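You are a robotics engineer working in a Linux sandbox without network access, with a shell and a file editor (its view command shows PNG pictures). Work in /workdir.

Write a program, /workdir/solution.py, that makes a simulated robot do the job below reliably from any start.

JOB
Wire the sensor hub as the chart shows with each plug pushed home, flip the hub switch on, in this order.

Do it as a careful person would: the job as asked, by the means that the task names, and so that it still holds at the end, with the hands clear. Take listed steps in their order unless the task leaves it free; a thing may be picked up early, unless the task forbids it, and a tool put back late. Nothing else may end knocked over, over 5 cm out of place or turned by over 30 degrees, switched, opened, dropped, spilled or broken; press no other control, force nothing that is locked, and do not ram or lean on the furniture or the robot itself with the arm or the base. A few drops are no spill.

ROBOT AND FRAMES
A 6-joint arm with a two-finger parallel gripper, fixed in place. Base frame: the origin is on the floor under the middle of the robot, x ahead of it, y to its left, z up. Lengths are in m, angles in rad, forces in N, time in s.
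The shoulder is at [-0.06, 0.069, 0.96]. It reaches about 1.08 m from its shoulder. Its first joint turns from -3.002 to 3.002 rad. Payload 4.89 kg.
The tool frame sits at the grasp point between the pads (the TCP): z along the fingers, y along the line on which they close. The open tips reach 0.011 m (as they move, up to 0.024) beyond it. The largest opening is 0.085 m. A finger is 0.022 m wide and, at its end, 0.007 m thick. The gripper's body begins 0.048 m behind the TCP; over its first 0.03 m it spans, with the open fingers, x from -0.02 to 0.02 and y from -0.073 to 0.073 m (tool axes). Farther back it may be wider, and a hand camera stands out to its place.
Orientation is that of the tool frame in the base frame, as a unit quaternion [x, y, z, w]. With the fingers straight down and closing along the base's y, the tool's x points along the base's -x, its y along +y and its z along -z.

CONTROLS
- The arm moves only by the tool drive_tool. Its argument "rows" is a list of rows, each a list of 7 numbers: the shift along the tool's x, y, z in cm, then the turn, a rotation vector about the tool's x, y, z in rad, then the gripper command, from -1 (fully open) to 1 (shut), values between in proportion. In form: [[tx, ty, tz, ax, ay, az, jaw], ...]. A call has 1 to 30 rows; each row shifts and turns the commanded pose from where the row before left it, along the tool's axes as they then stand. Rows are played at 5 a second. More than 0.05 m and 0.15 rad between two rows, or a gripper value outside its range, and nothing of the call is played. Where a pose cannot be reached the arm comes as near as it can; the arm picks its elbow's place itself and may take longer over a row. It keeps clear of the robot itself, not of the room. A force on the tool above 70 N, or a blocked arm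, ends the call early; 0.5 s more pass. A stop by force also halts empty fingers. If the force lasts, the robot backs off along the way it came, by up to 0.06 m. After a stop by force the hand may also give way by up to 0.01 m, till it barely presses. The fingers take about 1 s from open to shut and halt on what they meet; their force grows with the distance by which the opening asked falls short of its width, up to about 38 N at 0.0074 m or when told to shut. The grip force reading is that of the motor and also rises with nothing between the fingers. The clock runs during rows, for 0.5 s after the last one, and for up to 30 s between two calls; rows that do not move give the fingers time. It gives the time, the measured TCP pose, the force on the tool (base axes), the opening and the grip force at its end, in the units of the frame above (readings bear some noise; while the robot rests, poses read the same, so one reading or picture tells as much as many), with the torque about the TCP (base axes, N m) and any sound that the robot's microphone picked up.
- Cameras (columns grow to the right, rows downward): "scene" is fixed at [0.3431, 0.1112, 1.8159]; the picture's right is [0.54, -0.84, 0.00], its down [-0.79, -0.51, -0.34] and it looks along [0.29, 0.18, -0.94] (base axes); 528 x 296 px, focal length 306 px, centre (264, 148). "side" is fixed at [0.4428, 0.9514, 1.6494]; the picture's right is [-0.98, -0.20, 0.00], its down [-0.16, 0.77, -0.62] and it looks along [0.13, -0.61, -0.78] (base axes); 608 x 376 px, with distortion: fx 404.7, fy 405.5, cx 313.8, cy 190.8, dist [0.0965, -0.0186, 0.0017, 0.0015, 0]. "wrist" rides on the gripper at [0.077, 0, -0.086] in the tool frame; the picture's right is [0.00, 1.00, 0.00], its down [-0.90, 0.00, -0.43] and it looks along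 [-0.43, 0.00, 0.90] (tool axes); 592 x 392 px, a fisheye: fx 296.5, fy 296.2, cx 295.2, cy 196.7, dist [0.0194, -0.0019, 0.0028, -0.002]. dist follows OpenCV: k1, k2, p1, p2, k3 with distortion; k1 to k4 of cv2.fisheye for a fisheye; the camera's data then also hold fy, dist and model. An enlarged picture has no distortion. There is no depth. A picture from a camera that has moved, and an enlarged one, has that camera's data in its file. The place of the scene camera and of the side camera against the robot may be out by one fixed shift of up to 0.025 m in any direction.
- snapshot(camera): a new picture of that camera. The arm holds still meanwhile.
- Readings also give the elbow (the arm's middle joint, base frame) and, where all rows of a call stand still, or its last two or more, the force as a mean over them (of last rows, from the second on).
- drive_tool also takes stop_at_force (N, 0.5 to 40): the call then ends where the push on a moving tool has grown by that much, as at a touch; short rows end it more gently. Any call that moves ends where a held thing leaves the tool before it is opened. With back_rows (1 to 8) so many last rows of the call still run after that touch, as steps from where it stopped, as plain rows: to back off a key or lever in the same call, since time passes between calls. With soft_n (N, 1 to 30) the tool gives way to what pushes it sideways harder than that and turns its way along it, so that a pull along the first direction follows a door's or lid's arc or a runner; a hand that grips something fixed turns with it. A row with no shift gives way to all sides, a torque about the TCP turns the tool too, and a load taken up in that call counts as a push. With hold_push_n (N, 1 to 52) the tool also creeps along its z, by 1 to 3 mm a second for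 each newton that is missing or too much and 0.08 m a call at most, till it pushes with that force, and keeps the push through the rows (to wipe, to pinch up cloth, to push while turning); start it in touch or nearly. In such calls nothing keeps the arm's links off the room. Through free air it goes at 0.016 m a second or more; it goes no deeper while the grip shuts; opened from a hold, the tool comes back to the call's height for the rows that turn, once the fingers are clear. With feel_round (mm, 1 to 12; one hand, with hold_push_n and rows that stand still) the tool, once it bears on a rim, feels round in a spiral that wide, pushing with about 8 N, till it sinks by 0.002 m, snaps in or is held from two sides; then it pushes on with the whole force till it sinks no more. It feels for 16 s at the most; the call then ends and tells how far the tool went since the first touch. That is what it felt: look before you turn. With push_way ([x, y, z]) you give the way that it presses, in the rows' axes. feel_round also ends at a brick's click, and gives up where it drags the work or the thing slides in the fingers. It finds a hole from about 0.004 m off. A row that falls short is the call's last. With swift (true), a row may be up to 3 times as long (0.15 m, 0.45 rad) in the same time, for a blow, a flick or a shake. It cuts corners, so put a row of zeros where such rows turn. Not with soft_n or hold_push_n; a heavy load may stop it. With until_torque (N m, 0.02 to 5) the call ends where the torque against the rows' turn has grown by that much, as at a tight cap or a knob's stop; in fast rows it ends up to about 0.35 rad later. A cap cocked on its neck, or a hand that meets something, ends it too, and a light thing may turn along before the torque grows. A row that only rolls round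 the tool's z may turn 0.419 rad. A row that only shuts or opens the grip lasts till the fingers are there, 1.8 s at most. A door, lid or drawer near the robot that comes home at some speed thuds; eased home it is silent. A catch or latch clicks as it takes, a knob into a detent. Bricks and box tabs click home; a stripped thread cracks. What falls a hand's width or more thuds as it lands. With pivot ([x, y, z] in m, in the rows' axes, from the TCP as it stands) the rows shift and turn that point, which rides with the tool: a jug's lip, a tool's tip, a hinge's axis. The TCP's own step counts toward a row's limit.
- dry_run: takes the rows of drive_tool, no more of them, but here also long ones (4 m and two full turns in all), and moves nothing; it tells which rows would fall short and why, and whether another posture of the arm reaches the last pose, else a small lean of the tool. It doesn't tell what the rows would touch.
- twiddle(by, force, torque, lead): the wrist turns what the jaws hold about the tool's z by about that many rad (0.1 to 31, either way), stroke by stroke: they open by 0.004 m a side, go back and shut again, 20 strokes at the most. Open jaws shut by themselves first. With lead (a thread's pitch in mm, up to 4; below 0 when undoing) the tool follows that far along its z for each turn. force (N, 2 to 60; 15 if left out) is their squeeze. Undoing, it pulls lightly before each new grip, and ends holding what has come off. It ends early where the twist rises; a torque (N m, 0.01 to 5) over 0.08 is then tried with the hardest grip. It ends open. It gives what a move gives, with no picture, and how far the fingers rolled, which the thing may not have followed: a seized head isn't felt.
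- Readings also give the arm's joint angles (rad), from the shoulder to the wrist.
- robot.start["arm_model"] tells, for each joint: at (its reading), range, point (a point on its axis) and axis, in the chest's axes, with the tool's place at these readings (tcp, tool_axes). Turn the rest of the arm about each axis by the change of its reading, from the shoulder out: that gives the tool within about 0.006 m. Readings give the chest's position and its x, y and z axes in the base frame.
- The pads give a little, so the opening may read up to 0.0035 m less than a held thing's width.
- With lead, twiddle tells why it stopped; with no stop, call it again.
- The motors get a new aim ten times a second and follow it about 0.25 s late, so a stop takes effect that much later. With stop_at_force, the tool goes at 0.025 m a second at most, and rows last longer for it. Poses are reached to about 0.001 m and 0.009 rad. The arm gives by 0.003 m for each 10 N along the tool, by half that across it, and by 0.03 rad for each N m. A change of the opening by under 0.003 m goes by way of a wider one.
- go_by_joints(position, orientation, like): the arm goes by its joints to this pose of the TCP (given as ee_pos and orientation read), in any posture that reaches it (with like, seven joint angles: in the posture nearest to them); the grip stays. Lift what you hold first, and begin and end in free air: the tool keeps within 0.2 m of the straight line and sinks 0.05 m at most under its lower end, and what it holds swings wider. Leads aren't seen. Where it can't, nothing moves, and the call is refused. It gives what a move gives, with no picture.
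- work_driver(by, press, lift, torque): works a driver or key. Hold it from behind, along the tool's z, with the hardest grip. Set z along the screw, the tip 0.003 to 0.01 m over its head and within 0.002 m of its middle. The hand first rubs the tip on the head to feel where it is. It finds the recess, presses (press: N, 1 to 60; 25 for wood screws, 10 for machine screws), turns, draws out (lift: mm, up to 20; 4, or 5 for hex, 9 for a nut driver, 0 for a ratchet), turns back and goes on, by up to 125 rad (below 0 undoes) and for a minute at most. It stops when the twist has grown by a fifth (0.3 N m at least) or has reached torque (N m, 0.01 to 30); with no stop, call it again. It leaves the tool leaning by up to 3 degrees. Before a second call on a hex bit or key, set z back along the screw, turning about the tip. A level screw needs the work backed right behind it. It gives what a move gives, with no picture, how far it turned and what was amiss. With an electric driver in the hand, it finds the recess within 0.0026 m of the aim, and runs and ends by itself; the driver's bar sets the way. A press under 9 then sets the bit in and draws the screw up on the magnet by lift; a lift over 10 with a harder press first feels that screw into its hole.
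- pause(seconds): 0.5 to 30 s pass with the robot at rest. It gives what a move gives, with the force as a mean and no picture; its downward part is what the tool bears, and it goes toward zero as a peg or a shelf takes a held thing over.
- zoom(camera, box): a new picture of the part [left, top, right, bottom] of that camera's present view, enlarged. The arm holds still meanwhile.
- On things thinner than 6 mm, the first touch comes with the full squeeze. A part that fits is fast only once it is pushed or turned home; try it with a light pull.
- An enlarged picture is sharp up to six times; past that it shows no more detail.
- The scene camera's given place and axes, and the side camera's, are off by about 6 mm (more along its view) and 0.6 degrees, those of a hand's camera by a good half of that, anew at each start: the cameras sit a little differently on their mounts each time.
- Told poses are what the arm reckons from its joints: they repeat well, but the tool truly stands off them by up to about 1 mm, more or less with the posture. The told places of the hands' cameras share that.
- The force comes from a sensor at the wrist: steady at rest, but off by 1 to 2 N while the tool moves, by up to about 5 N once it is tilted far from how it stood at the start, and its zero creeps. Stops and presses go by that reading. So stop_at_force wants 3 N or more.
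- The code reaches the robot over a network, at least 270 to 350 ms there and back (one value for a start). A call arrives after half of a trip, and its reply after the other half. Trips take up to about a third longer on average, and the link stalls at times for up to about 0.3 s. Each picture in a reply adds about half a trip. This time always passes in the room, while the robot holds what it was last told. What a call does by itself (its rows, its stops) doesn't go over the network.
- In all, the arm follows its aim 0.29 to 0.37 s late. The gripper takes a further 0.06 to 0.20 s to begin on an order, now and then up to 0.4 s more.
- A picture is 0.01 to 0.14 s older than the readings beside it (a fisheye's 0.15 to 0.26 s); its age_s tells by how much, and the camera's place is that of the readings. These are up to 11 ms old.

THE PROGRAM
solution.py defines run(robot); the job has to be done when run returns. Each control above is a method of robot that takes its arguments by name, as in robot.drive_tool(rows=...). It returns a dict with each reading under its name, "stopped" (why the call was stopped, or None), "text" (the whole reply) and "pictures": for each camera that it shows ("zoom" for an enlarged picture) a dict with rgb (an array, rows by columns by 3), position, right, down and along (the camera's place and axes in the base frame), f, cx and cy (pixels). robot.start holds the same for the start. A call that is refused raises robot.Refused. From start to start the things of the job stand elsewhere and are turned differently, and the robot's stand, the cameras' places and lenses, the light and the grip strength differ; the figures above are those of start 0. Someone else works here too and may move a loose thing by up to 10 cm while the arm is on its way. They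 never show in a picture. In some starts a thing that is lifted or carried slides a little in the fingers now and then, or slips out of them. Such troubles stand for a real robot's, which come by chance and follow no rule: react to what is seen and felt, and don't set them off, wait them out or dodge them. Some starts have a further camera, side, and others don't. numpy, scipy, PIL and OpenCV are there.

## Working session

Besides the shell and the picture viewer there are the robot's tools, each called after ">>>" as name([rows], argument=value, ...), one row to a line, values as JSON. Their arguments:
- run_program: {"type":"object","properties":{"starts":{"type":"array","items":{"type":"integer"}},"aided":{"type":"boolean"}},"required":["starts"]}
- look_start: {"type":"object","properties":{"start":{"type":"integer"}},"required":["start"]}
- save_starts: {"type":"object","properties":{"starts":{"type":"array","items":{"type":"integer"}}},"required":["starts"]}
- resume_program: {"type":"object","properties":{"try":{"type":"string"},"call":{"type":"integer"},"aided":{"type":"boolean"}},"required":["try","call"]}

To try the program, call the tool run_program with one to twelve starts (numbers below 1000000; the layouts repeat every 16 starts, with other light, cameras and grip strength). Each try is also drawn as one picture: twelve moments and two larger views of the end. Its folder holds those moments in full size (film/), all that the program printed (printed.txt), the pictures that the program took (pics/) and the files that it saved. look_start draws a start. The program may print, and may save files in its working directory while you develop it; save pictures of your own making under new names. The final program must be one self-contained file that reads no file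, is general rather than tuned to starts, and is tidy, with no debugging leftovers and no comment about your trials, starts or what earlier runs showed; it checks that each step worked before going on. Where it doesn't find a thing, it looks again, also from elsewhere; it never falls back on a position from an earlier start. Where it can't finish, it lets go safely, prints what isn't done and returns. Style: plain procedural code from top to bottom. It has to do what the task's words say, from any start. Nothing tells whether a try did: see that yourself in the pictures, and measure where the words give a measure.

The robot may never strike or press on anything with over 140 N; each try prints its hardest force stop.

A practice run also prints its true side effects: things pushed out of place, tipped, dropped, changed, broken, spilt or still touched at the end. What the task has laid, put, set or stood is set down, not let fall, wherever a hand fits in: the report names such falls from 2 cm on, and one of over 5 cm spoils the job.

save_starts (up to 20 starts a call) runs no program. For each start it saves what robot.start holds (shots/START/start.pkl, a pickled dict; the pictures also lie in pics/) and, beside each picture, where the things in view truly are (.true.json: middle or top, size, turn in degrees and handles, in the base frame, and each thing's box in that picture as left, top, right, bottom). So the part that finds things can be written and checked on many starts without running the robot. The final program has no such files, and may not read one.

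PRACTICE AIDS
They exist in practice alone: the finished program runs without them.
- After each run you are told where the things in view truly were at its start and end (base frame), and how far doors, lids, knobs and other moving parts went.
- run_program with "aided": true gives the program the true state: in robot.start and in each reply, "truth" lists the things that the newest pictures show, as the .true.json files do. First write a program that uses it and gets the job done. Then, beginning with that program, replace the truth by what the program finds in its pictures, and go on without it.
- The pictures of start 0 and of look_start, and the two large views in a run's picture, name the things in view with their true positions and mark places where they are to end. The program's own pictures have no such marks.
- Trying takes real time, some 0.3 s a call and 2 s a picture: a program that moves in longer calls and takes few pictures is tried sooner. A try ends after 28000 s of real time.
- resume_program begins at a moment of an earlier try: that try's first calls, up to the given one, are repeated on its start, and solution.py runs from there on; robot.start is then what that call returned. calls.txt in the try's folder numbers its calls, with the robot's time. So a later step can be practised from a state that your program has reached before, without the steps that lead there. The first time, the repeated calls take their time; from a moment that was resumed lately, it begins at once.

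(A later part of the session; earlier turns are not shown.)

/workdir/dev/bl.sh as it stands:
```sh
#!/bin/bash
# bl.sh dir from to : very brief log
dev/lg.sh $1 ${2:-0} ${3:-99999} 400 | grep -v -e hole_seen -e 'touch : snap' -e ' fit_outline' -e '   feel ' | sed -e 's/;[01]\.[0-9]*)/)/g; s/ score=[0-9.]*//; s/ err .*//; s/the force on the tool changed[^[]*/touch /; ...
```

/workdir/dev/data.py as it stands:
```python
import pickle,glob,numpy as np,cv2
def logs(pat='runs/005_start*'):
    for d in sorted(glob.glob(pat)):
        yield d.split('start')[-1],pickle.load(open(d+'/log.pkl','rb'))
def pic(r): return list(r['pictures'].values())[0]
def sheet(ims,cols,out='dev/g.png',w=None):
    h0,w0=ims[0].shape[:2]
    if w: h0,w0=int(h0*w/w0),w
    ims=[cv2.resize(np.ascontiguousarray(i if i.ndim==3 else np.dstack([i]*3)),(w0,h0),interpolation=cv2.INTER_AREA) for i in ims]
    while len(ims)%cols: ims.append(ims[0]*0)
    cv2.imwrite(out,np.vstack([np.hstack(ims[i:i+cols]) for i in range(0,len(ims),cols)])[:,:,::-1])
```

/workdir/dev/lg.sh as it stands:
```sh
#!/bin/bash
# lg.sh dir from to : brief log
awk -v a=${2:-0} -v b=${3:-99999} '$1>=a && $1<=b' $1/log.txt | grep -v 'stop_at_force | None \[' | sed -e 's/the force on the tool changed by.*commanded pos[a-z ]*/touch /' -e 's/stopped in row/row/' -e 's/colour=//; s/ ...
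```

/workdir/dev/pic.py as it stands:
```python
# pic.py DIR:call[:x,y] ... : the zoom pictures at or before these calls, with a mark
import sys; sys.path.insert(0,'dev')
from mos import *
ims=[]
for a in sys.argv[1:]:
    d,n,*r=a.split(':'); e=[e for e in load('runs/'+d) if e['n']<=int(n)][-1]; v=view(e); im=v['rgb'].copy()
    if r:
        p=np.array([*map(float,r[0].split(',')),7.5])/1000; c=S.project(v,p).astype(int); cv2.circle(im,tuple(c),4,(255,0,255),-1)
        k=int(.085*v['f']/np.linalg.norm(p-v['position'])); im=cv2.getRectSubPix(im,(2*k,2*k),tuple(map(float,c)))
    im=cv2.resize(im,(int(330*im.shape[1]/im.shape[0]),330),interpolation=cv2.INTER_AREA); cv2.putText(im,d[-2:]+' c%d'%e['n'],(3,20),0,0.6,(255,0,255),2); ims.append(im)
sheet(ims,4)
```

>>> run_program(starts=[155,156,157,158,159,160,161,162,163,164,165,166])

```text
start 155: the program ran to its end; ended at 1094 s after 438 calls; force stops 0; side effects: none; picture: runs/028_start155/film.png
truly, at the start (base frame, m): green lead middle [0.754, 0.114, 0.743]; green plug middle [0.719, 0.244, 0.747], turned 105.0 degrees; green plug middle [0.757, 0.254, 0.747], turned 101.0 degrees; yellow lead middle [0.589, -0.068, 0.743]; yellow plug middle [0.61, 0.069, 0.748], turned 75.0 degrees; yellow plug middle [0.648, 0.057, 0.747], turned 75.0 degrees; blue lead middle [0.612, 0.583, 0.743]; blue plug middle [0.612, 0.446, 0.747], turned 99.0 degrees; blue plug middle [0.651, 0.452, 0.747], turned 106.0 degrees; red lead middle [0.722, 0.474, 0.743]; red plug middle [0.702, 0.337, 0.747], turned 97.0 degrees; red plug middle [0.742, 0.337, 0.747], turned 88.0 degrees; white lead middle [0.608, 0.164, 0.743]; white plug middle [0.572, 0.283, 0.747], turned 119.0 degrees; white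 plug middle [0.612, 0.282, 0.747], turned 44.0 degrees; hub switch middle [0.84, 0.185, 0.823], turned to 0.0 degrees (shut 0.0, open 90.0)
truly, at the end (base frame, m): green lead middle [0.664, 0.357, 0.759]; green plug middle [0.775, 0.5, 0.78], turned 42.0 degrees; green plug middle [0.775, 0.211, 0.78], turned 35.0 degrees; yellow lead middle [0.677, 0.306, 0.765]; yellow plug middle [0.774, 0.419, 0.78], turned -175.0 degrees; yellow plug middle [0.775, 0.329, 0.78], turned 19.0 degrees; blue lead middle [0.651, 0.183, 0.759]; blue plug middle [0.775, 0.08, 0.78], turned -111.0 degrees; blue plug middle [0.775, 0.29, 0.78], turned -168.0 degrees; red lead middle [0.701, 0.156, 0.773]; red plug middle [0.775, 0.001, 0.78], turned 123.0 degrees; red plug middle [0.775, 0.17, 0.78], turned 160.0 degrees; white lead middle [0.685, 0.106, 0.768]; white plug middle [0.775, 0.249, 0.78], turned -70.0 degrees; white plug middle [0.775, -0.079, 0.78], turned -10.0 degrees; hub switch middle [0.84, 0.185, 0.823], turned to 90.0 degrees (shut 0.0, open 90.0)
truly, parts that move: hub switch turns from 0 (shut) to 90 (open) degrees: 0 at the start, 0 to 90 on the way, 90 at the end
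The hub is wired as the chart shows and switched on.
plugged 10 setbacks ['white', 'red', 'yellow', 'blue'] t 1094.1

start 156: the program ran to its end; ended at 1051 s after 409 calls; force stops 0; side effects: none; picture: runs/028_start156/film.png
truly, at the start (base frame, m): green lead middle [0.779, 0.064, 0.743]; green plug middle [0.773, 0.201, 0.747], turned 83.0 degrees; green plug middle [0.813, 0.197, 0.747], turned 86.0 degrees; yellow lead middle [0.699, -0.04, 0.743]; yellow plug middle [0.67, 0.095, 0.747], turned 87.0 degrees; yellow plug middle [0.71, 0.098, 0.747], turned 95.0 degrees; blue lead middle [0.681, 0.666, 0.743]; blue plug middle [0.636, 0.536, 0.747], turned 80.0 degrees; blue plug middle [0.675, 0.529, 0.747], turned 87.0 degrees; red lead middle [0.767, 0.432, 0.743]; red plug middle [0.741, 0.297, 0.747], turned 94.0 degrees; red plug middle [0.781, 0.295, 0.747], turned 86.0 degrees; white lead middle [0.683, 0.298, 0.743]; white plug middle [0.619, 0.42, 0.747], turned 108.0 degrees; white plug middle [0.657, 0.433, 0.747], turned 111.0 degrees; hub switch middle [0.89, 0.235, 0.823], turned to 0.0 degrees (shut 0.0, open 90.0)
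truly, at the end (base frame, m): green lead middle [0.715, 0.398, 0.758]; green plug middle [0.825, 0.549, 0.78], turned -127.0 degrees; green plug middle [0.825, 0.26, 0.78], turned -143.0 degrees; yellow lead middle [0.691, 0.422, 0.759]; yellow plug middle [0.825, 0.47, 0.78], turned -175.0 degrees; yellow plug middle [0.825, 0.38, 0.78], turned 157.0 degrees; blue lead middle [0.718, 0.235, 0.777]; blue plug middle [0.825, 0.13, 0.78], turned 20.0 degrees; blue plug middle [0.825, 0.34, 0.78], turned 90.0 degrees; red lead middle [0.716, 0.173, 0.761]; red plug middle [0.825, 0.05, 0.78], turned 34.0 degrees; red plug middle [0.825, 0.22, 0.78], turned 5.0 degrees; white lead middle [0.725, 0.134, 0.761]; white plug middle [0.825, 0.3, 0.78], turned 132.0 degrees; white plug middle [0.825, -0.03, 0.78], turned 175.0 degrees; hub switch middle [0.89, 0.234, 0.823], turned to 90.0 degrees (shut 0.0, open 90.0)
truly, parts that move: hub switch turns from 0 (shut) to 90 (open) degrees: 0 at the start, 0 to 90 on the way, 90 at the end
The hub is wired as the chart shows and switched on.
plugged 10 setbacks ['yellow', 'white', 'red'] t 1050.7

start 157: the program ran to its end; ended at 1219 s after 478 calls; force stops 0; side effects: none; picture: runs/028_start157/film.png
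truly, at the start (base frame, m): green lead middle [0.644, 0.076, 0.743]; green plug middle [0.661, 0.213, 0.747], turned 73.0 degrees; green plug middle [0.7, 0.202, 0.747], turned 71.0 degrees; yellow lead middle [0.627, -0.117, 0.743]; yellow plug middle [0.552, -0.001, 0.747], turned 107.0 degrees; yellow plug middle [0.586, 0.015, 0.747], turned 120.0 degrees; blue lead middle [0.612, 0.581, 0.743]; blue plug middle [0.577, 0.448, 0.747], turned 84.0 degrees; blue plug middle [0.617, 0.444, 0.747], turned 91.0 degrees; red lead middle [0.686, 0.435, 0.743]; red plug middle [0.65, 0.302, 0.747], turned 90.0 degrees; red plug middle [0.69, 0.297, 0.747], turned 82.0 degrees; white lead middle [0.5, 0.253, 0.742]; white plug middle [0.556, 0.379, 0.747], turned -10.0 degrees; white plug middle [0.59, 0.357, 0.747], turned 1.0 degrees; hub switch middle [0.79, 0.185, 0.823], turned to 0.0 degrees (shut 0.0, open 90.0)
truly, at the end (base frame, m): green lead middle [0.614, 0.353, 0.759]; green plug middle [0.725, 0.499, 0.78], turned 12.0 degrees; green plug middle [0.725, 0.21, 0.78], turned -16.0 degrees; yellow lead middle [0.591, 0.38, 0.76]; yellow plug middle [0.725, 0.42, 0.78], turned 113.0 degrees; yellow plug middle [0.725, 0.33, 0.78], turned 155.0 degrees; blue lead middle [0.6, 0.19, 0.759]; blue plug middle [0.725, 0.08, 0.78], turned -162.0 degrees; blue plug middle [0.725, 0.29, 0.78], turned 135.0 degrees; red lead middle [0.599, 0.1, 0.759]; red plug middle [0.725, 0.0, 0.78], turned -98.0 degrees; red plug middle [0.725, 0.17, 0.78], turned -100.0 degrees; white lead middle [0.624, 0.085, 0.76]; white plug middle [0.725, 0.249, 0.78], turned -154.0 degrees; white plug middle [0.725, -0.08, 0.78], turned -62.0 degrees; hub switch middle [0.79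, 0.185, 0.823], turned to 90.0 degrees (shut 0.0, open 90.0)
truly, parts that move: hub switch turns from 0 (shut) to 90 (open) degrees: 0 at the start, 0 to 90 on the way, 90 at the end
The hub is wired as the chart shows and switched on.
plugged 10 setbacks ['red', 'blue', 'yellow', 'yellow', 'yellow'] t 1218.3

start 158: the program ran to its end; ended at 1057 s after 400 calls; force stops 0; side effects: none; picture: runs/028_start158/film.png
truly, at the start (base frame, m): green lead middle [0.641, 0.005, 0.743]; green plug middle [0.618, 0.141, 0.747], turned 91.0 degrees; green plug middle [0.658, 0.142, 0.747], turned 93.0 degrees; yellow lead middle [0.443, -0.155, 0.742]; yellow plug middle [0.489, -0.025, 0.747], turned -30.0 degrees; yellow plug middle [0.524, -0.043, 0.747], turned -3.0 degrees; blue lead middle [0.449, 0.563, 0.743]; blue plug middle [0.492, 0.432, 0.747], turned -176.0 degrees; blue plug middle [0.528, 0.45, 0.747], turned 167.0 degrees; red lead middle [0.66, 0.424, 0.743]; red plug middle [0.612, 0.299, 0.747], turned 73.0 degrees; red plug middle [0.649, 0.285, 0.747], turned 69.0 degrees; white lead middle [0.494, 0.171, 0.743]; white plug middle [0.479, 0.307, 0.747], turned 87.0 degrees; white plug middle [0.519, 0.306, 0.747], turned 90.0 degrees; hub switch middle [0.74, 0.135, 0.823], turned to 0.0 degrees (shut 0.0, open 90.0)
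truly, at the end (base frame, m): green lead middle [0.565, 0.304, 0.758]; green plug middle [0.675, 0.449, 0.78], turned 17.0 degrees; green plug middle [0.675, 0.16, 0.78], turned -61.0 degrees; yellow lead middle [0.546, 0.298, 0.76]; yellow plug middle [0.675, 0.37, 0.78], turned 71.0 degrees; yellow plug middle [0.675, 0.28, 0.78], turned -174.0 degrees; blue lead middle [0.55, 0.134, 0.76]; blue plug middle [0.675, 0.03, 0.78], turned -131.0 degrees; blue plug middle [0.675, 0.24, 0.78], turned -120.0 degrees; red lead middle [0.546, 0.029, 0.759]; red plug middle [0.675, -0.05, 0.78], turned 70.0 degrees; red plug middle [0.675, 0.12, 0.78], turned 94.0 degrees; white lead middle [0.574, 0.037, 0.761]; white plug middle [0.675, 0.2, 0.779], turned 12.0 degrees; white plug middle [0.675, -0.129, 0.78], turned 89.0 degrees; hub switch middle [0.74, 0.135, 0.823], turned to 90.0 degrees (shut 0.0, open 90.0)
truly, parts that move: hub switch turns from 0 (shut) to 90 (open) degrees: 0 at the start, 0 to 90 on the way, 90 at the end
The hub is wired as the chart shows and switched on.
plugged 10 setbacks ['white', 'red', 'blue'] t 1057.0

start 159: the program ran to its end; ended at 1076 s after 423 calls; force stops 0; side effects: none; picture: runs/028_start159/film.png
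truly, at the start (base frame, m): green lead middle [0.742, 0.013, 0.743]; green plug middle [0.752, 0.152, 0.747], turned 66.0 degrees; green plug middle [0.785, 0.13, 0.747], turned 41.0 degrees; yellow lead middle [0.699, -0.082, 0.743]; yellow plug middle [0.635, 0.04, 0.747], turned 102.0 degrees; yellow plug middle [0.672, 0.053, 0.747], turned 111.0 degrees; blue lead middle [0.652, 0.57, 0.743]; blue plug middle [0.671, 0.434, 0.747], turned 107.0 degrees; blue plug middle [0.709, 0.445, 0.747], turned 114.0 degrees; red lead middle [0.741, 0.481, 0.743]; red plug middle [0.73, 0.341, 0.747], turned 101.0 degrees; red plug middle [0.769, 0.351, 0.747], turned 105.0 degrees; white lead middle [0.686, 0.185, 0.743]; white plug middle [0.647, 0.317, 0.747], turned 97.0 degrees; white plug middle [0.687, 0.323, 0.747], turned 100.0 degrees; hub switch middle [0.89, 0.185, 0.823], turned to 0.0 degrees (shut 0.0, open 90.0)
truly, at the end (base frame, m): green lead middle [0.716, 0.348, 0.758]; green plug middle [0.825, 0.5, 0.78], turned 40.0 degrees; green plug middle [0.825, 0.21, 0.78], turned -72.0 degrees; yellow lead middle [0.723, 0.313, 0.763]; yellow plug middle [0.825, 0.42, 0.78], turned 131.0 degrees; yellow plug middle [0.825, 0.33, 0.78], turned 56.0 degrees; blue lead middle [0.7, 0.188, 0.761]; blue plug middle [0.825, 0.08, 0.78], turned 6.0 degrees; blue plug middle [0.825, 0.29, 0.78], turned -126.0 degrees; red lead middle [0.73, 0.144, 0.766]; red plug middle [0.824, 0.001, 0.78], turned -124.0 degrees; red plug middle [0.825, 0.17, 0.78], turned -108.0 degrees; white lead middle [0.746, 0.105, 0.768]; white plug middle [0.825, 0.25, 0.78], turned -113.0 degrees; white plug middle [0.825, -0.08, 0.78], turned 85.0 degrees; hub switch middle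 [0.89, 0.185, 0.823], turned to 90.0 degrees (shut 0.0, open 90.0)
truly, parts that move: hub switch turns from 0 (shut) to 90 (open) degrees: 0 at the start, 0 to 90 on the way, 90 at the end
The hub is wired as the chart shows and switched on.
plugged 10 setbacks ['red', 'yellow', 'yellow', 'blue'] t 1076.2

start 160: the program ran to its end; ended at 1128 s after 440 calls; force stops 0; side effects: none; picture: runs/028_start160/film.png
truly, at the start (base frame, m): green lead middle [0.673, 0.043, 0.743]; green plug middle [0.712, 0.175, 0.747], turned 64.0 degrees; green plug middle [0.748, 0.159, 0.747], turned 67.0 degrees; yellow lead middle [0.567, 0.032, 0.743]; yellow plug middle [0.582, 0.17, 0.747], turned 68.0 degrees; yellow plug middle [0.62, 0.16, 0.747], turned 77.0 degrees; blue lead middle [0.686, 0.695, 0.743]; blue plug middle [0.614, 0.578, 0.747], turned 67.0 degrees; blue plug middle [0.65, 0.562, 0.747], turned 74.0 degrees; red lead middle [0.736, 0.61, 0.743]; red plug middle [0.707, 0.475, 0.747], turned 93.0 degrees; red plug middle [0.747, 0.472, 0.747], turned 85.0 degrees; white lead middle [0.627, 0.32, 0.743]; white plug middle [0.589, 0.452, 0.747], turned 97.0 degrees; white plug middle [0.628, 0.458, 0.747], turned 99.0 degrees; hub switch middle [0.84, 0.285, 0.823], turned to 0.0 degrees (shut 0.0, open 90.0)
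truly, at the end (base frame, m): green lead middle [0.665, 0.454, 0.758]; green plug middle [0.775, 0.6, 0.78], turned 79.0 degrees; green plug middle [0.775, 0.31, 0.78], turned 48.0 degrees; yellow lead middle [0.641, 0.468, 0.758]; yellow plug middle [0.775, 0.52, 0.78], turned -64.0 degrees; yellow plug middle [0.775, 0.43, 0.78], turned 74.0 degrees; blue lead middle [0.65, 0.293, 0.76]; blue plug middle [0.775, 0.18, 0.78], turned -34.0 degrees; blue plug middle [0.775, 0.39, 0.781], turned 7.0 degrees; red lead middle [0.646, 0.186, 0.759]; red plug middle [0.775, 0.1, 0.78], turned -44.0 degrees; red plug middle [0.775, 0.27, 0.78], turned -92.0 degrees; white lead middle [0.673, 0.184, 0.762]; white plug middle [0.774, 0.349, 0.78], turned -93.0 degrees; white plug middle [0.775, 0.02, 0.78], turned -3.0 degrees; hub switch middle [0.84, 0.285, 0.823], turned to 90.0 degrees (shut 0.0, open 90.0)
truly, parts that move: hub switch turns from 0 (shut) to 90 (open) degrees: 0 at the start, 0 to 90 on the way, 90 at the end
The hub is wired as the chart shows and switched on.
plugged 10 setbacks ['green', 'white', 'red', 'yellow'] t 1128.0

start 161: the program ran to its end; ended at 1435 s after 602 calls; force stops 0; side effects: none; picture: runs/028_start161/film.png
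truly, at the start (base frame, m): green lead middle [0.751, -0.009, 0.743]; green plug middle [0.751, 0.129, 0.747], turned 83.0 degrees; green plug middle [0.79, 0.123, 0.747], turned 102.0 degrees; yellow lead middle [0.724, -0.063, 0.745]; yellow plug middle [0.66, 0.061, 0.747], turned 114.0 degrees; yellow plug middle [0.698, 0.071, 0.748], turned -73.0 degrees; blue lead middle [0.622, 0.618, 0.743]; blue plug middle [0.626, 0.481, 0.747], turned 101.0 degrees; blue plug middle [0.666, 0.488, 0.747], turned 108.0 degrees; red lead middle [0.793, 0.471, 0.743]; red plug middle [0.746, 0.341, 0.747], turned 85.0 degrees; red plug middle [0.785, 0.333, 0.747], turned 77.0 degrees; white lead middle [0.72, 0.276, 0.743]; white plug middle [0.627, 0.378, 0.747], turned 123.0 degrees; white plug middle [0.661, 0.4, 0.747], turned 125.0 degrees; hub switch middle [0.89, 0.185, 0.823], turned to 0.0 degrees (shut 0.0, open 90.0)
truly, at the end (base frame, m): green lead middle [0.721, 0.343, 0.759]; green plug middle [0.825, 0.5, 0.78], turned 45.0 degrees; green plug middle [0.824, 0.21, 0.779], turned -27.0 degrees; yellow lead middle [0.691, 0.369, 0.759]; yellow plug middle [0.825, 0.42, 0.78], turned -112.0 degrees; yellow plug middle [0.825, 0.33, 0.78], turned 5.0 degrees; blue lead middle [0.706, 0.176, 0.762]; blue plug middle [0.825, 0.08, 0.78], turned 77.0 degrees; blue plug middle [0.825, 0.29, 0.78], turned 162.0 degrees; red lead middle [0.696, 0.088, 0.759]; red plug middle [0.825, 0.0, 0.78], turned -112.0 degrees; red plug middle [0.825, 0.17, 0.78], turned -1.0 degrees; white lead middle [0.725, 0.085, 0.761]; white plug middle [0.825, 0.25, 0.78], turned 77.0 degrees; white plug middle [0.825, -0.08, 0.78], turned 80.0 degrees; hub switch middle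 [0.89, 0.185, 0.823], turned to 90.0 degrees (shut 0.0, open 90.0)
truly, parts that move: hub switch turns from 0 (shut) to 90 (open) degrees: 0 at the start, 0 to 90 on the way, 90 at the end
The hub is wired as the chart shows and switched on.
plugged 10 setbacks ['white', 'white', 'red', 'red', 'red', 'yellow', 'blue', 'blue', 'blue', 'blue', 'blue', 'blue'] t 1435.1

start 162: the program ran to its end; ended at 1333 s after 491 calls; force stops 0; side effects: none; picture: runs/028_start162/film.png
truly, at the start (base frame, m): green lead middle [0.702, 0.077, 0.743]; green plug middle [0.653, 0.202, 0.747], turned 111.0 degrees; green plug middle [0.69, 0.216, 0.747], turned 107.0 degrees; yellow lead middle [0.474, -0.014, 0.738]; yellow plug middle [0.526, 0.113, 0.747], turned -65.0 degrees; yellow plug middle [0.56, 0.093, 0.747], turned -38.0 degrees; blue lead middle [0.539, 0.679, 0.743]; blue plug middle [0.528, 0.542, 0.747], turned 94.0 degrees; blue plug middle [0.567, 0.544, 0.747], turned 101.0 degrees; red lead middle [0.658, 0.44, 0.743]; red plug middle [0.625, 0.308, 0.747], turned 78.0 degrees; red plug middle [0.665, 0.301, 0.747], turned 78.0 degrees; white lead middle [0.61, 0.348, 0.744]; white plug middle [0.616, 0.478, 0.747], turned 103.0 degrees; white plug middle [0.656, 0.481, 0.747], turned 89.0 degrees; hub switch middle [0.79, 0.235, 0.823], turned to 0.0 degrees (shut 0.0, open 90.0)
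truly, at the end (base frame, m): green lead middle [0.613, 0.405, 0.763]; green plug middle [0.725, 0.549, 0.78], turned 116.0 degrees; green plug middle [0.725, 0.26, 0.78], turned 141.0 degrees; yellow lead middle [0.594, 0.44, 0.758]; yellow plug middle [0.725, 0.47, 0.78], turned -90.0 degrees; yellow plug middle [0.725, 0.38, 0.779], turned 90.0 degrees; blue lead middle [0.608, 0.228, 0.765]; blue plug middle [0.725, 0.13, 0.78], turned -110.0 degrees; blue plug middle [0.725, 0.34, 0.78], turned -90.0 degrees; red lead middle [0.596, 0.13, 0.757]; red plug middle [0.725, 0.05, 0.78], turned -165.0 degrees; red plug middle [0.725, 0.22, 0.78], turned 167.0 degrees; white lead middle [0.626, 0.139, 0.765]; white plug middle [0.725, 0.3, 0.78], turned 144.0 degrees; white plug middle [0.725, -0.03, 0.78], turned -3.0 degrees; hub switch middle [0.79, 0.235, 0.823], turned to 90.0 degrees (shut 0.0, open 90.0)
truly, parts that move: hub switch turns from 0 (shut) to 90 (open) degrees: 0 at the start, 0 to 90 on the way, 90 at the end
The hub is wired as the chart shows and switched on.
plugged 10 setbacks ['red', 'blue'] t 1332.6

start 163: the program ran to its end; ended at 1043 s after 403 calls; force stops 0; side effects: none; picture: runs/028_start163/film.png
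truly, at the start (base frame, m): green lead middle [0.838, -0.085, 0.743]; green plug middle [0.802, 0.048, 0.747], turned 96.0 degrees; green plug middle [0.841, 0.053, 0.747], turned 99.0 degrees; yellow lead middle [0.767, -0.161, 0.743]; yellow plug middle [0.709, -0.034, 0.747], turned 100.0 degrees; yellow plug middle [0.747, -0.025, 0.747], turned 112.0 degrees; blue lead middle [0.678, 0.551, 0.743]; blue plug middle [0.708, 0.416, 0.747], turned 116.0 degrees; blue plug middle [0.743, 0.43, 0.747], turned 124.0 degrees; red lead middle [0.737, 0.445, 0.745]; red plug middle [0.792, 0.316, 0.747], turned 103.0 degrees; red plug middle [0.823, 0.341, 0.747], turned 88.0 degrees; white lead middle [0.752, 0.104, 0.743]; white plug middle [0.755, 0.242, 0.747], turned 79.0 degrees; white plug middle [0.794, 0.235, 0.747], turned 82.0 degrees; hub switch middle [0.94, 0.135, 0.823], turned to 0.0 degrees (shut 0.0, open 90.0)
truly, at the end (base frame, m): green lead middle [0.764, 0.305, 0.759]; green plug middle [0.875, 0.45, 0.78], turned -21.0 degrees; green plug middle [0.875, 0.16, 0.78], turned -83.0 degrees; yellow lead middle [0.741, 0.32, 0.76]; yellow plug middle [0.875, 0.37, 0.78], turned 163.0 degrees; yellow plug middle [0.875, 0.28, 0.78], turned 39.0 degrees; blue lead middle [0.75, 0.133, 0.762]; blue plug middle [0.875, 0.03, 0.78], turned 14.0 degrees; blue plug middle [0.875, 0.24, 0.78], turned 68.0 degrees; red lead middle [0.746, 0.04, 0.763]; red plug middle [0.875, -0.05, 0.78], turned -114.0 degrees; red plug middle [0.875, 0.12, 0.78], turned -58.0 degrees; white lead middle [0.777, 0.031, 0.768]; white plug middle [0.875, 0.2, 0.78], turned -59.0 degrees; white plug middle [0.875, -0.13, 0.78], turned 152.0 degrees; hub switch middle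 [0.94, 0.134, 0.823], turned to 90.0 degrees (shut 0.0, open 90.0)
truly, parts that move: hub switch turns from 0 (shut) to 90 (open) degrees: 0 at the start, 0 to 90 on the way, 90 at the end
The hub is wired as the chart shows and switched on.
plugged 10 setbacks ['yellow', 'yellow', 'blue'] t 1042.7

start 164: the program ran to its end; ended at 1061 s after 410 calls; force stops 0; side effects: none; picture: runs/028_start164/film.png
truly, at the start (base frame, m): green lead middle [0.714, 0.093, 0.743]; green plug middle [0.721, 0.23, 0.747], turned 78.0 degrees; green plug middle [0.76, 0.223, 0.747], turned 80.0 degrees; yellow lead middle [0.551, -0.096, 0.743]; yellow plug middle [0.588, 0.037, 0.747], turned 9.0 degrees; yellow plug middle [0.625, 0.021, 0.747], turned 7.0 degrees; blue lead middle [0.625, 0.568, 0.743]; blue plug middle [0.617, 0.43, 0.747], turned 96.0 degrees; blue plug middle [0.657, 0.434, 0.747], turned 103.0 degrees; red lead middle [0.774, 0.498, 0.743]; red plug middle [0.733, 0.377, 0.747], turned 59.0 degrees; red plug middle [0.768, 0.358, 0.747], turned 87.0 degrees; white lead middle [0.567, 0.216, 0.743]; white plug middle [0.572, 0.354, 0.747], turned 79.0 degrees; white plug middle [0.611, 0.347, 0.747], turned 81.0 degrees; hub switch middle [0.84, 0.185, 0.823], turned to 0.0 degrees (shut 0.0, open 90.0)
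truly, at the end (base frame, m): green lead middle [0.664, 0.356, 0.761]; green plug middle [0.775, 0.5, 0.78], turned 159.0 degrees; green plug middle [0.775, 0.21, 0.78], turned -116.0 degrees; yellow lead middle [0.736, 0.293, 0.813]; yellow plug middle [0.774, 0.42, 0.781], turned -170.0 degrees; yellow plug middle [0.775, 0.329, 0.78], turned -42.0 degrees; blue lead middle [0.653, 0.193, 0.761]; blue plug middle [0.775, 0.08, 0.78], turned -7.0 degrees; blue plug middle [0.775, 0.29, 0.78], turned -93.0 degrees; red lead middle [0.707, 0.132, 0.786]; red plug middle [0.775, 0.001, 0.78], turned 88.0 degrees; red plug middle [0.775, 0.17, 0.78], turned -13.0 degrees; white lead middle [0.678, 0.085, 0.771]; white plug middle [0.775, 0.25, 0.78], turned -114.0 degrees; white plug middle [0.775, -0.079, 0.78], turned -91.0 degrees; hub switch middle [0.84, 0.185, 0.823], turned to 90.0 degrees (shut 0.0, open 90.0)
truly, parts that move: hub switch turns from 0 (shut) to 90 (open) degrees: 0 at the start, 0 to 90 on the way, 90 at the end
The hub is wired as the chart shows and switched on.
plugged 10 setbacks ['white', 'white', 'blue'] t 1060.9

start 165: the program ran to its end; ended at 6644 s after 2441 calls; force stops 0; side effects: none; picture: runs/028_start165/film.png
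truly, at the start (base frame, m): green lead middle [0.622, 0.128, 0.743]; green plug middle [0.649, 0.263, 0.747], turned 69.0 degrees; green plug middle [0.687, 0.25, 0.747], turned 73.0 degrees; yellow lead middle [0.484, 0.048, 0.741]; yellow plug middle [0.531, 0.178, 0.747], turned -47.0 degrees; yellow plug middle [0.567, 0.159, 0.748], turned 60.0 degrees; blue lead middle [0.547, 0.694, 0.743]; blue plug middle [0.538, 0.556, 0.747], turned 95.0 degrees; blue plug middle [0.578, 0.56, 0.747], turned 103.0 degrees; red lead middle [0.697, 0.52, 0.743]; red plug middle [0.635, 0.402, 0.747], turned 63.0 degrees; red plug middle [0.67, 0.383, 0.747], turned 62.0 degrees; white lead middle [0.581, 0.274, 0.743]; white plug middle [0.545, 0.407, 0.747], turned 95.0 degrees; white plug middle [0.585, 0.412, 0.747], turned 99.0 degrees; hub switch middle [0.79, 0.285, 0.823], turned to 0.0 degrees (shut 0.0, open 90.0)
truly, at the end (base frame, m): green lead middle [0.617, 0.435, 0.758]; green plug middle [0.725, 0.599, 0.78], turned -14.0 degrees; green plug middle [0.725, 0.31, 0.78], turned 35.0 degrees; yellow lead middle [0.706, 0.428, 0.767]; yellow plug middle [0.724, 0.519, 0.78], turned 85.0 degrees; yellow plug middle [0.725, 0.43, 0.78], turned -76.0 degrees; blue lead middle [0.546, 0.241, 0.753]; blue plug middle [0.725, 0.18, 0.78], turned -142.0 degrees; blue plug middle [0.582, 0.402, 0.75], turned 9.0 degrees; red lead middle [0.61, 0.215, 0.761]; red plug middle [0.725, 0.1, 0.78], turned -157.0 degrees; red plug middle [0.725, 0.27, 0.78], turned 116.0 degrees; white lead middle [0.627, 0.182, 0.771]; white plug middle [0.725, 0.349, 0.78], turned -89.0 degrees; white plug middle [0.725, 0.02, 0.78], turned 69.0 degrees; hub switch middle [0.79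, 0.285, 0.823], turned to 0.0 degrees (shut 0.0, open 90.0)
truly, parts that move: hub switch turns from 0 (shut) to 90 (open) degrees: 0 at the start, 0 to 0 on the way, 0 at the end
Not done, as not all leads are plugged in. Leads not plugged in: blue. The hub is not on.
plugged 9 setbacks ['green', 'red', 'yellow', 'blue', 'blue', 'blue', 'blue', 'blue', 'blue', 'blue', 'blue', 'blue', 'blue', 'blue', 'blue', 'blue', 'blue', 'blue', 'blue', 'blue', 'blue', 'blue', 'blue', 'blue', 'blue', 'blue', 'blue', 'blue', 'blue', 'blue', 'blue', 'blue', 'blue', 'blue', 'blue', 'blue', 'blue', 'blue', 'blue', 'blue', 'blue', 'blue', 'blue', 'blue', 'blue', 'blue', 'blue', 'blue', 'blue', 'blue', 'blue', 'blue', 'blue', 'blue', 'blue', 'blue', 'blue', 'blue', 'blue', 'blue', 'blue', 'blue', 'blue', 'blue', 'blue', 'blue', 'blue'] t 6643.6

start 166: the program ran to its end; ended at 1076 s after 426 calls; force stops 0; side effects: none; picture: runs/028_start166/film.png
truly, at the start (base frame, m): green lead middle [0.738, 0.132, 0.744]; green plug middle [0.742, 0.272, 0.748], turned -108.0 degrees; green plug middle [0.78, 0.26, 0.747], turned 70.0 degrees; yellow lead middle [0.681, -0.031, 0.743]; yellow plug middle [0.637, 0.1, 0.747], turned 93.0 degrees; yellow plug middle [0.676, 0.107, 0.747], turned 102.0 degrees; blue lead middle [0.638, 0.652, 0.743]; blue plug middle [0.67, 0.519, 0.747], turned 113.0 degrees; blue plug middle [0.707, 0.534, 0.747], turned 120.0 degrees; red lead middle [0.764, 0.531, 0.743]; red plug middle [0.724, 0.399, 0.747], turned 88.0 degrees; red plug middle [0.763, 0.393, 0.747], turned 80.0 degrees; white lead middle [0.691, 0.284, 0.743]; white plug middle [0.623, 0.404, 0.747], turned 110.0 degrees; white plug middle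 [0.661, 0.419, 0.747], turned 115.0 degrees; hub switch middle [0.89, 0.235, 0.823], turned to 0.0 degrees (shut 0.0, open 90.0)
truly, at the end (base frame, m): green lead middle [0.714, 0.402, 0.76]; green plug middle [0.825, 0.55, 0.78], turned -46.0 degrees; green plug middle [0.825, 0.26, 0.78], turned 6.0 degrees; yellow lead middle [0.691, 0.424, 0.759]; yellow plug middle [0.825, 0.47, 0.78], turned 77.0 degrees; yellow plug middle [0.825, 0.379, 0.78], turned -47.0 degrees; blue lead middle [0.7, 0.234, 0.761]; blue plug middle [0.825, 0.13, 0.78], turned -7.0 degrees; blue plug middle [0.825, 0.34, 0.78], turned 66.0 degrees; red lead middle [0.696, 0.141, 0.762]; red plug middle [0.825, 0.05, 0.78], turned -102.0 degrees; red plug middle [0.825, 0.22, 0.78], turned 37.0 degrees; white lead middle [0.724, 0.133, 0.765]; white plug middle [0.825, 0.3, 0.78], turned -90.0 degrees; white plug middle [0.825, -0.03, 0.78], turned 176.0 degrees; hub switch middle [0.89, 0.235, 0.823], turned to 90.0 degrees (shut 0.0, open 90.0)
truly, parts that move: hub switch turns from 0 (shut) to 90 (open) degrees: 0 at the start, 0 to 90 on the way, 90 at the end
The hub is wired as the chart shows and switched on.
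plugged 10 setbacks ['red', 'yellow', 'blue'] t 1075.7
```

```bash
cd /workdir; dev/bl.sh runs/028_start165 900 1330 0 | cut -c1-150 | head -70; echo ...; dev/lg.sh runs/028_start165 6300 6700 170 | head -30; grep -c . runs/028_start165/log.txt; grep -h -e square_up -e HOOKED -e pop runs/028_*/log.txt | cut -c1-120 | head
```

```text
 901 c340 take True {yaw=158 pitch=15 point=[-218 227 7] cost=1 R l15 way=1} tilt 15 w 15.0
 929 c349 plug_in yellow True
 943 c356 next_plug blue [-205 293] -0.113 0
 952 c360 close_look {blue [-205 293 10] yaw=-89 pitch=3}
 964 c364 take True {yaw=-89 pitch=18 point=[-205 296 10] cost=0.040 R l15 way=1} tilt 19 w 15.0
1005 c373 plug_in blue True
1019 c380 next_plug blue [-209 165] 0.097 110
1025 c384 close_look {blue [-209 164 7] yaw=118 pitch=0.939}
1037 c388 take True {yaw=118 pitch=15 point=[-207 162 7] cost=0.092 R l15 way=1} tilt 16 w 15.0
1058 c393 row 8: touch [-26 96 60] F -1 -0 2 w 14.7
1088 c400 row 8: touch [-24 96 60] F -2 -1 2 w 14.7
1118 c407 row 6: touch [-32 97 58] F -2 0 -1 w 14.7
1132 c412 row 13: touch [-95 97 28] F -0 -0 1 w 14.7
1139 c416 plug_in blue False
1154 c423 next_plug blue [-80 101] 0.097 110
1161 c427 close_look {blue [-80 101 10] yaw=50 pitch=-5}
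1172 c431 take True {yaw=50 pitch=9 point=[-82 98 10] cost=0.105 R l15 way=1} tilt 9 w 14.7
1186 c436 row 8: touch [-25 96 60] F -1 0 3 w 14.7
1215 c443 row 5: touch [-33 96 57] F -2 0 0 w 14.7
1233 c450 row 5: touch [-32 96 59] F -0 0 3 w 14.7
1245 c455 row 13: touch [-94 97 30] F -0 -0 2 w 14.7
1252 c459 plug_in blue False
1268 c466 next_plug blue [-89 100] 0.097 110
1275 c470 close_look {blue [-89 100 8] yaw=21 pitch=-0.039}
1285 c474 take True {yaw=21 pitch=15 point=[-95 98 8] cost=1 R l15 way=1} tilt 15 w 14.7
1299 c479 row 8: touch [-28 96 58] F -1 0 1 w 14.7
1328 c486 row 8: touch [-28 96 58] F -3 0 3 w 15.0
...
6307.1 c2303take True {yaw=30.7 pitch=15.0 point=[-124.1 80.0 7.5] cost=6.5 ready=True lean=15.0 way=1} tilt 15 w 14.7
6315.0 c2306fit_outline ([-56.4 96.7 39.0 0.8] 0.565) rel [-1.4 0.0 -1.0 0.8] err None
6315.0 c2306hole_seen [0.0 0.0 0.1]
6322.1 c2308      stop_at_force | row 8: touch [-28.6 96.5 60.4] F -2 0 1 w 14.7
6330.7 c2309      feel | row 5: it sank and bears again, or is held from two sides; the commanded pose i [-26.9 96.3 62.6] F -1 1 -1 w 15.0
6335.6 c2313fit_outline ([-57.2 96.9 39.6 1.8] 0.573) rel [-2.2 0.2 -0.4 1.8] err None
6335.6 c2313hole_seen [0.0 0.0 0.1]
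6342.4 c2315      stop_at_force | row 8: touch [-28.1 96.2 59.8] F -2 1 1 w 15.0
6350.3 c2316      feel | row 5: it sank and bears again, or is held from two sides; the commanded pose i [-27.5 95.7 61.6] F -1 1 -1 w 15.0
6355.3 c2320fit_outline ([-56.0 97.2 39.6 3.0] 0.578) rel [-1.0 0.4 -0.4 3.0] err None
6355.3 c2320hole_seen [0.0 0.2 0.2]
6362.3 c2322      stop_at_force | row 8: touch [-27.2 96.5 60.1] F -2 -0 2 w 15.0
6380.0 c2323      feel | None [-24.5 96.4 63.5] F -5 -2 -8 w 14.7
6388.8 c2327      stop_at_force | row 13: the force on the tool changed by as much as was asked; the commanded po [-94.1 96.7 29.2] F 0 1 -0 w 14.7
6395.8 c2331plug_in blue False
6411.0 c2338survey b(-86,98,8;0.81)
6411.0 c2338next_plug blue [-86.0 97.7] 0.097 110
6418.2 c2342close_look {blue [-85.9 97.0 8.3] yaw=8.5 pitch=-0.100 score=0.911} err None
6424.5 c2346seated_track blue 46 [-112.6 95.5]
6435.1 c2350take True {yaw=-48.0 pitch=0 point=[-246.3 -53.6 2.0] cost=11.4 ready=False way=0} tilt 0 w 3.8
6446.9 c2355lay_out [-254.9 -102.7 67.6]
6462.1 c2362survey b(-120,78,32;0.86)
6462.1 c2362next_plug blue [-119.8 78.2] 0.097 110
6469.0 c2366close_look {blue [-118.8 78.8 7.5] yaw=34.3 pitch=0 score=0.930} err None
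6479.4 c2370take True {yaw=34.3 pitch=15.0 point=[-135.3 67.5 7.5] cost=5.4 ready=False lean=15.0 way=1} tilt 15 w 15.0
6485.3 c2372      stop_at_force | row 5: touch [-159.8 110.4 35.6] F -0 0 -1 w 15.0
6492.2 c2376lay_out [-160.2 110.5 76.0]
6507.2 c2383survey b(-137,118,32;0.82)
6507.2 c2383next_plug blue [-136.6 118.4] 0.097 110
6514.9 c2387close_look {blue [-136.8 118.0 8.0] yaw=33.5 pitch=0.941 score=0.907} err None
1230
 983.3 c382 HOOKED 6 [-145.1 138.8 301.1]
 998.9 c375 HOOKED 6 [-56.5 151.2 299.5]
 868.8 c326 HOOKED 6 [-91.4 95.0 299.8]
```

```bash
cd /workdir && dev/lg.sh runs/028_start165 1037 1140 170; grep measure_sockets runs/028_start165/log.txt; python3 dev/pic.py 028_start165:391 028_start165:398 028_start165:405 028_start165:2306; cp dev/g.png dev/g1.png; python3 dev/mos.py 028_start165:340:470
```

```text
1037.9 c388 take True {yaw=118.0 pitch=15.9 point=[-207.7 162.3 7.8] cost=0.092 ready=True lean=15.0 way=1} tilt 16 w 15.0
1050.8 c391 fit_outline ([-55.8 96.6 39.2 2.2] 0.606) rel [-0.8 -0.2 -0.8 2.2] err None
1050.8 c391 hole_seen [0.0 0.1 0.1]
1058.4 c393       stop_at_force | row 8: touch [-26.0 96.5 60.8] F -1 -0 2 w 14.7
1076.0 c394       feel | None [-24.0 96.1 62.3] F -8 4 -4 w 14.7
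1080.9 c398 fit_outline ([-55.9 97.0 39.8 5.0] 0.597) rel [-0.9 0.2 -0.2 5.0] err None
1080.9 c398 hole_seen [0.0 0.2 0.2]
1088.4 c400       stop_at_force | row 8: touch [-24.9 96.4 60.5] F -2 -1 2 w 14.7
1106.0 c401       feel | None [-23.4 95.2 62.1] F -9 4 -3 w 15.0
1110.9 c405 fit_outline ([-55.8 96.5 41.1 7.0] 0.606) rel [-0.8 -0.2 1.1 7.0] err None
1110.9 c405 hole_seen [0.0 -0.2 0.2]
1118.0 c407       stop_at_force | row 6: touch [-32.5 97.0 58.6] F -2 0 -1 w 14.7
1123.3 c408       feel | row 5: it sank and bears again, or is held from two sides; the commanded pose i [-24.2 96.3 61.3] F -1 1 -0 w 14.7
1132.1 c412       stop_at_force | row 13: the force on the tool changed by as much as was asked; the commanded po [-95.2 97.4 28.8] F -0 -0 1 w 14.7
1139.0 c416 plug_in blue False
  24.1 c14  measure_sockets [-273.6 -193.4 -113.3 -23.3 16.5 56.6 96.7 136.7 227.0 307.3]
```

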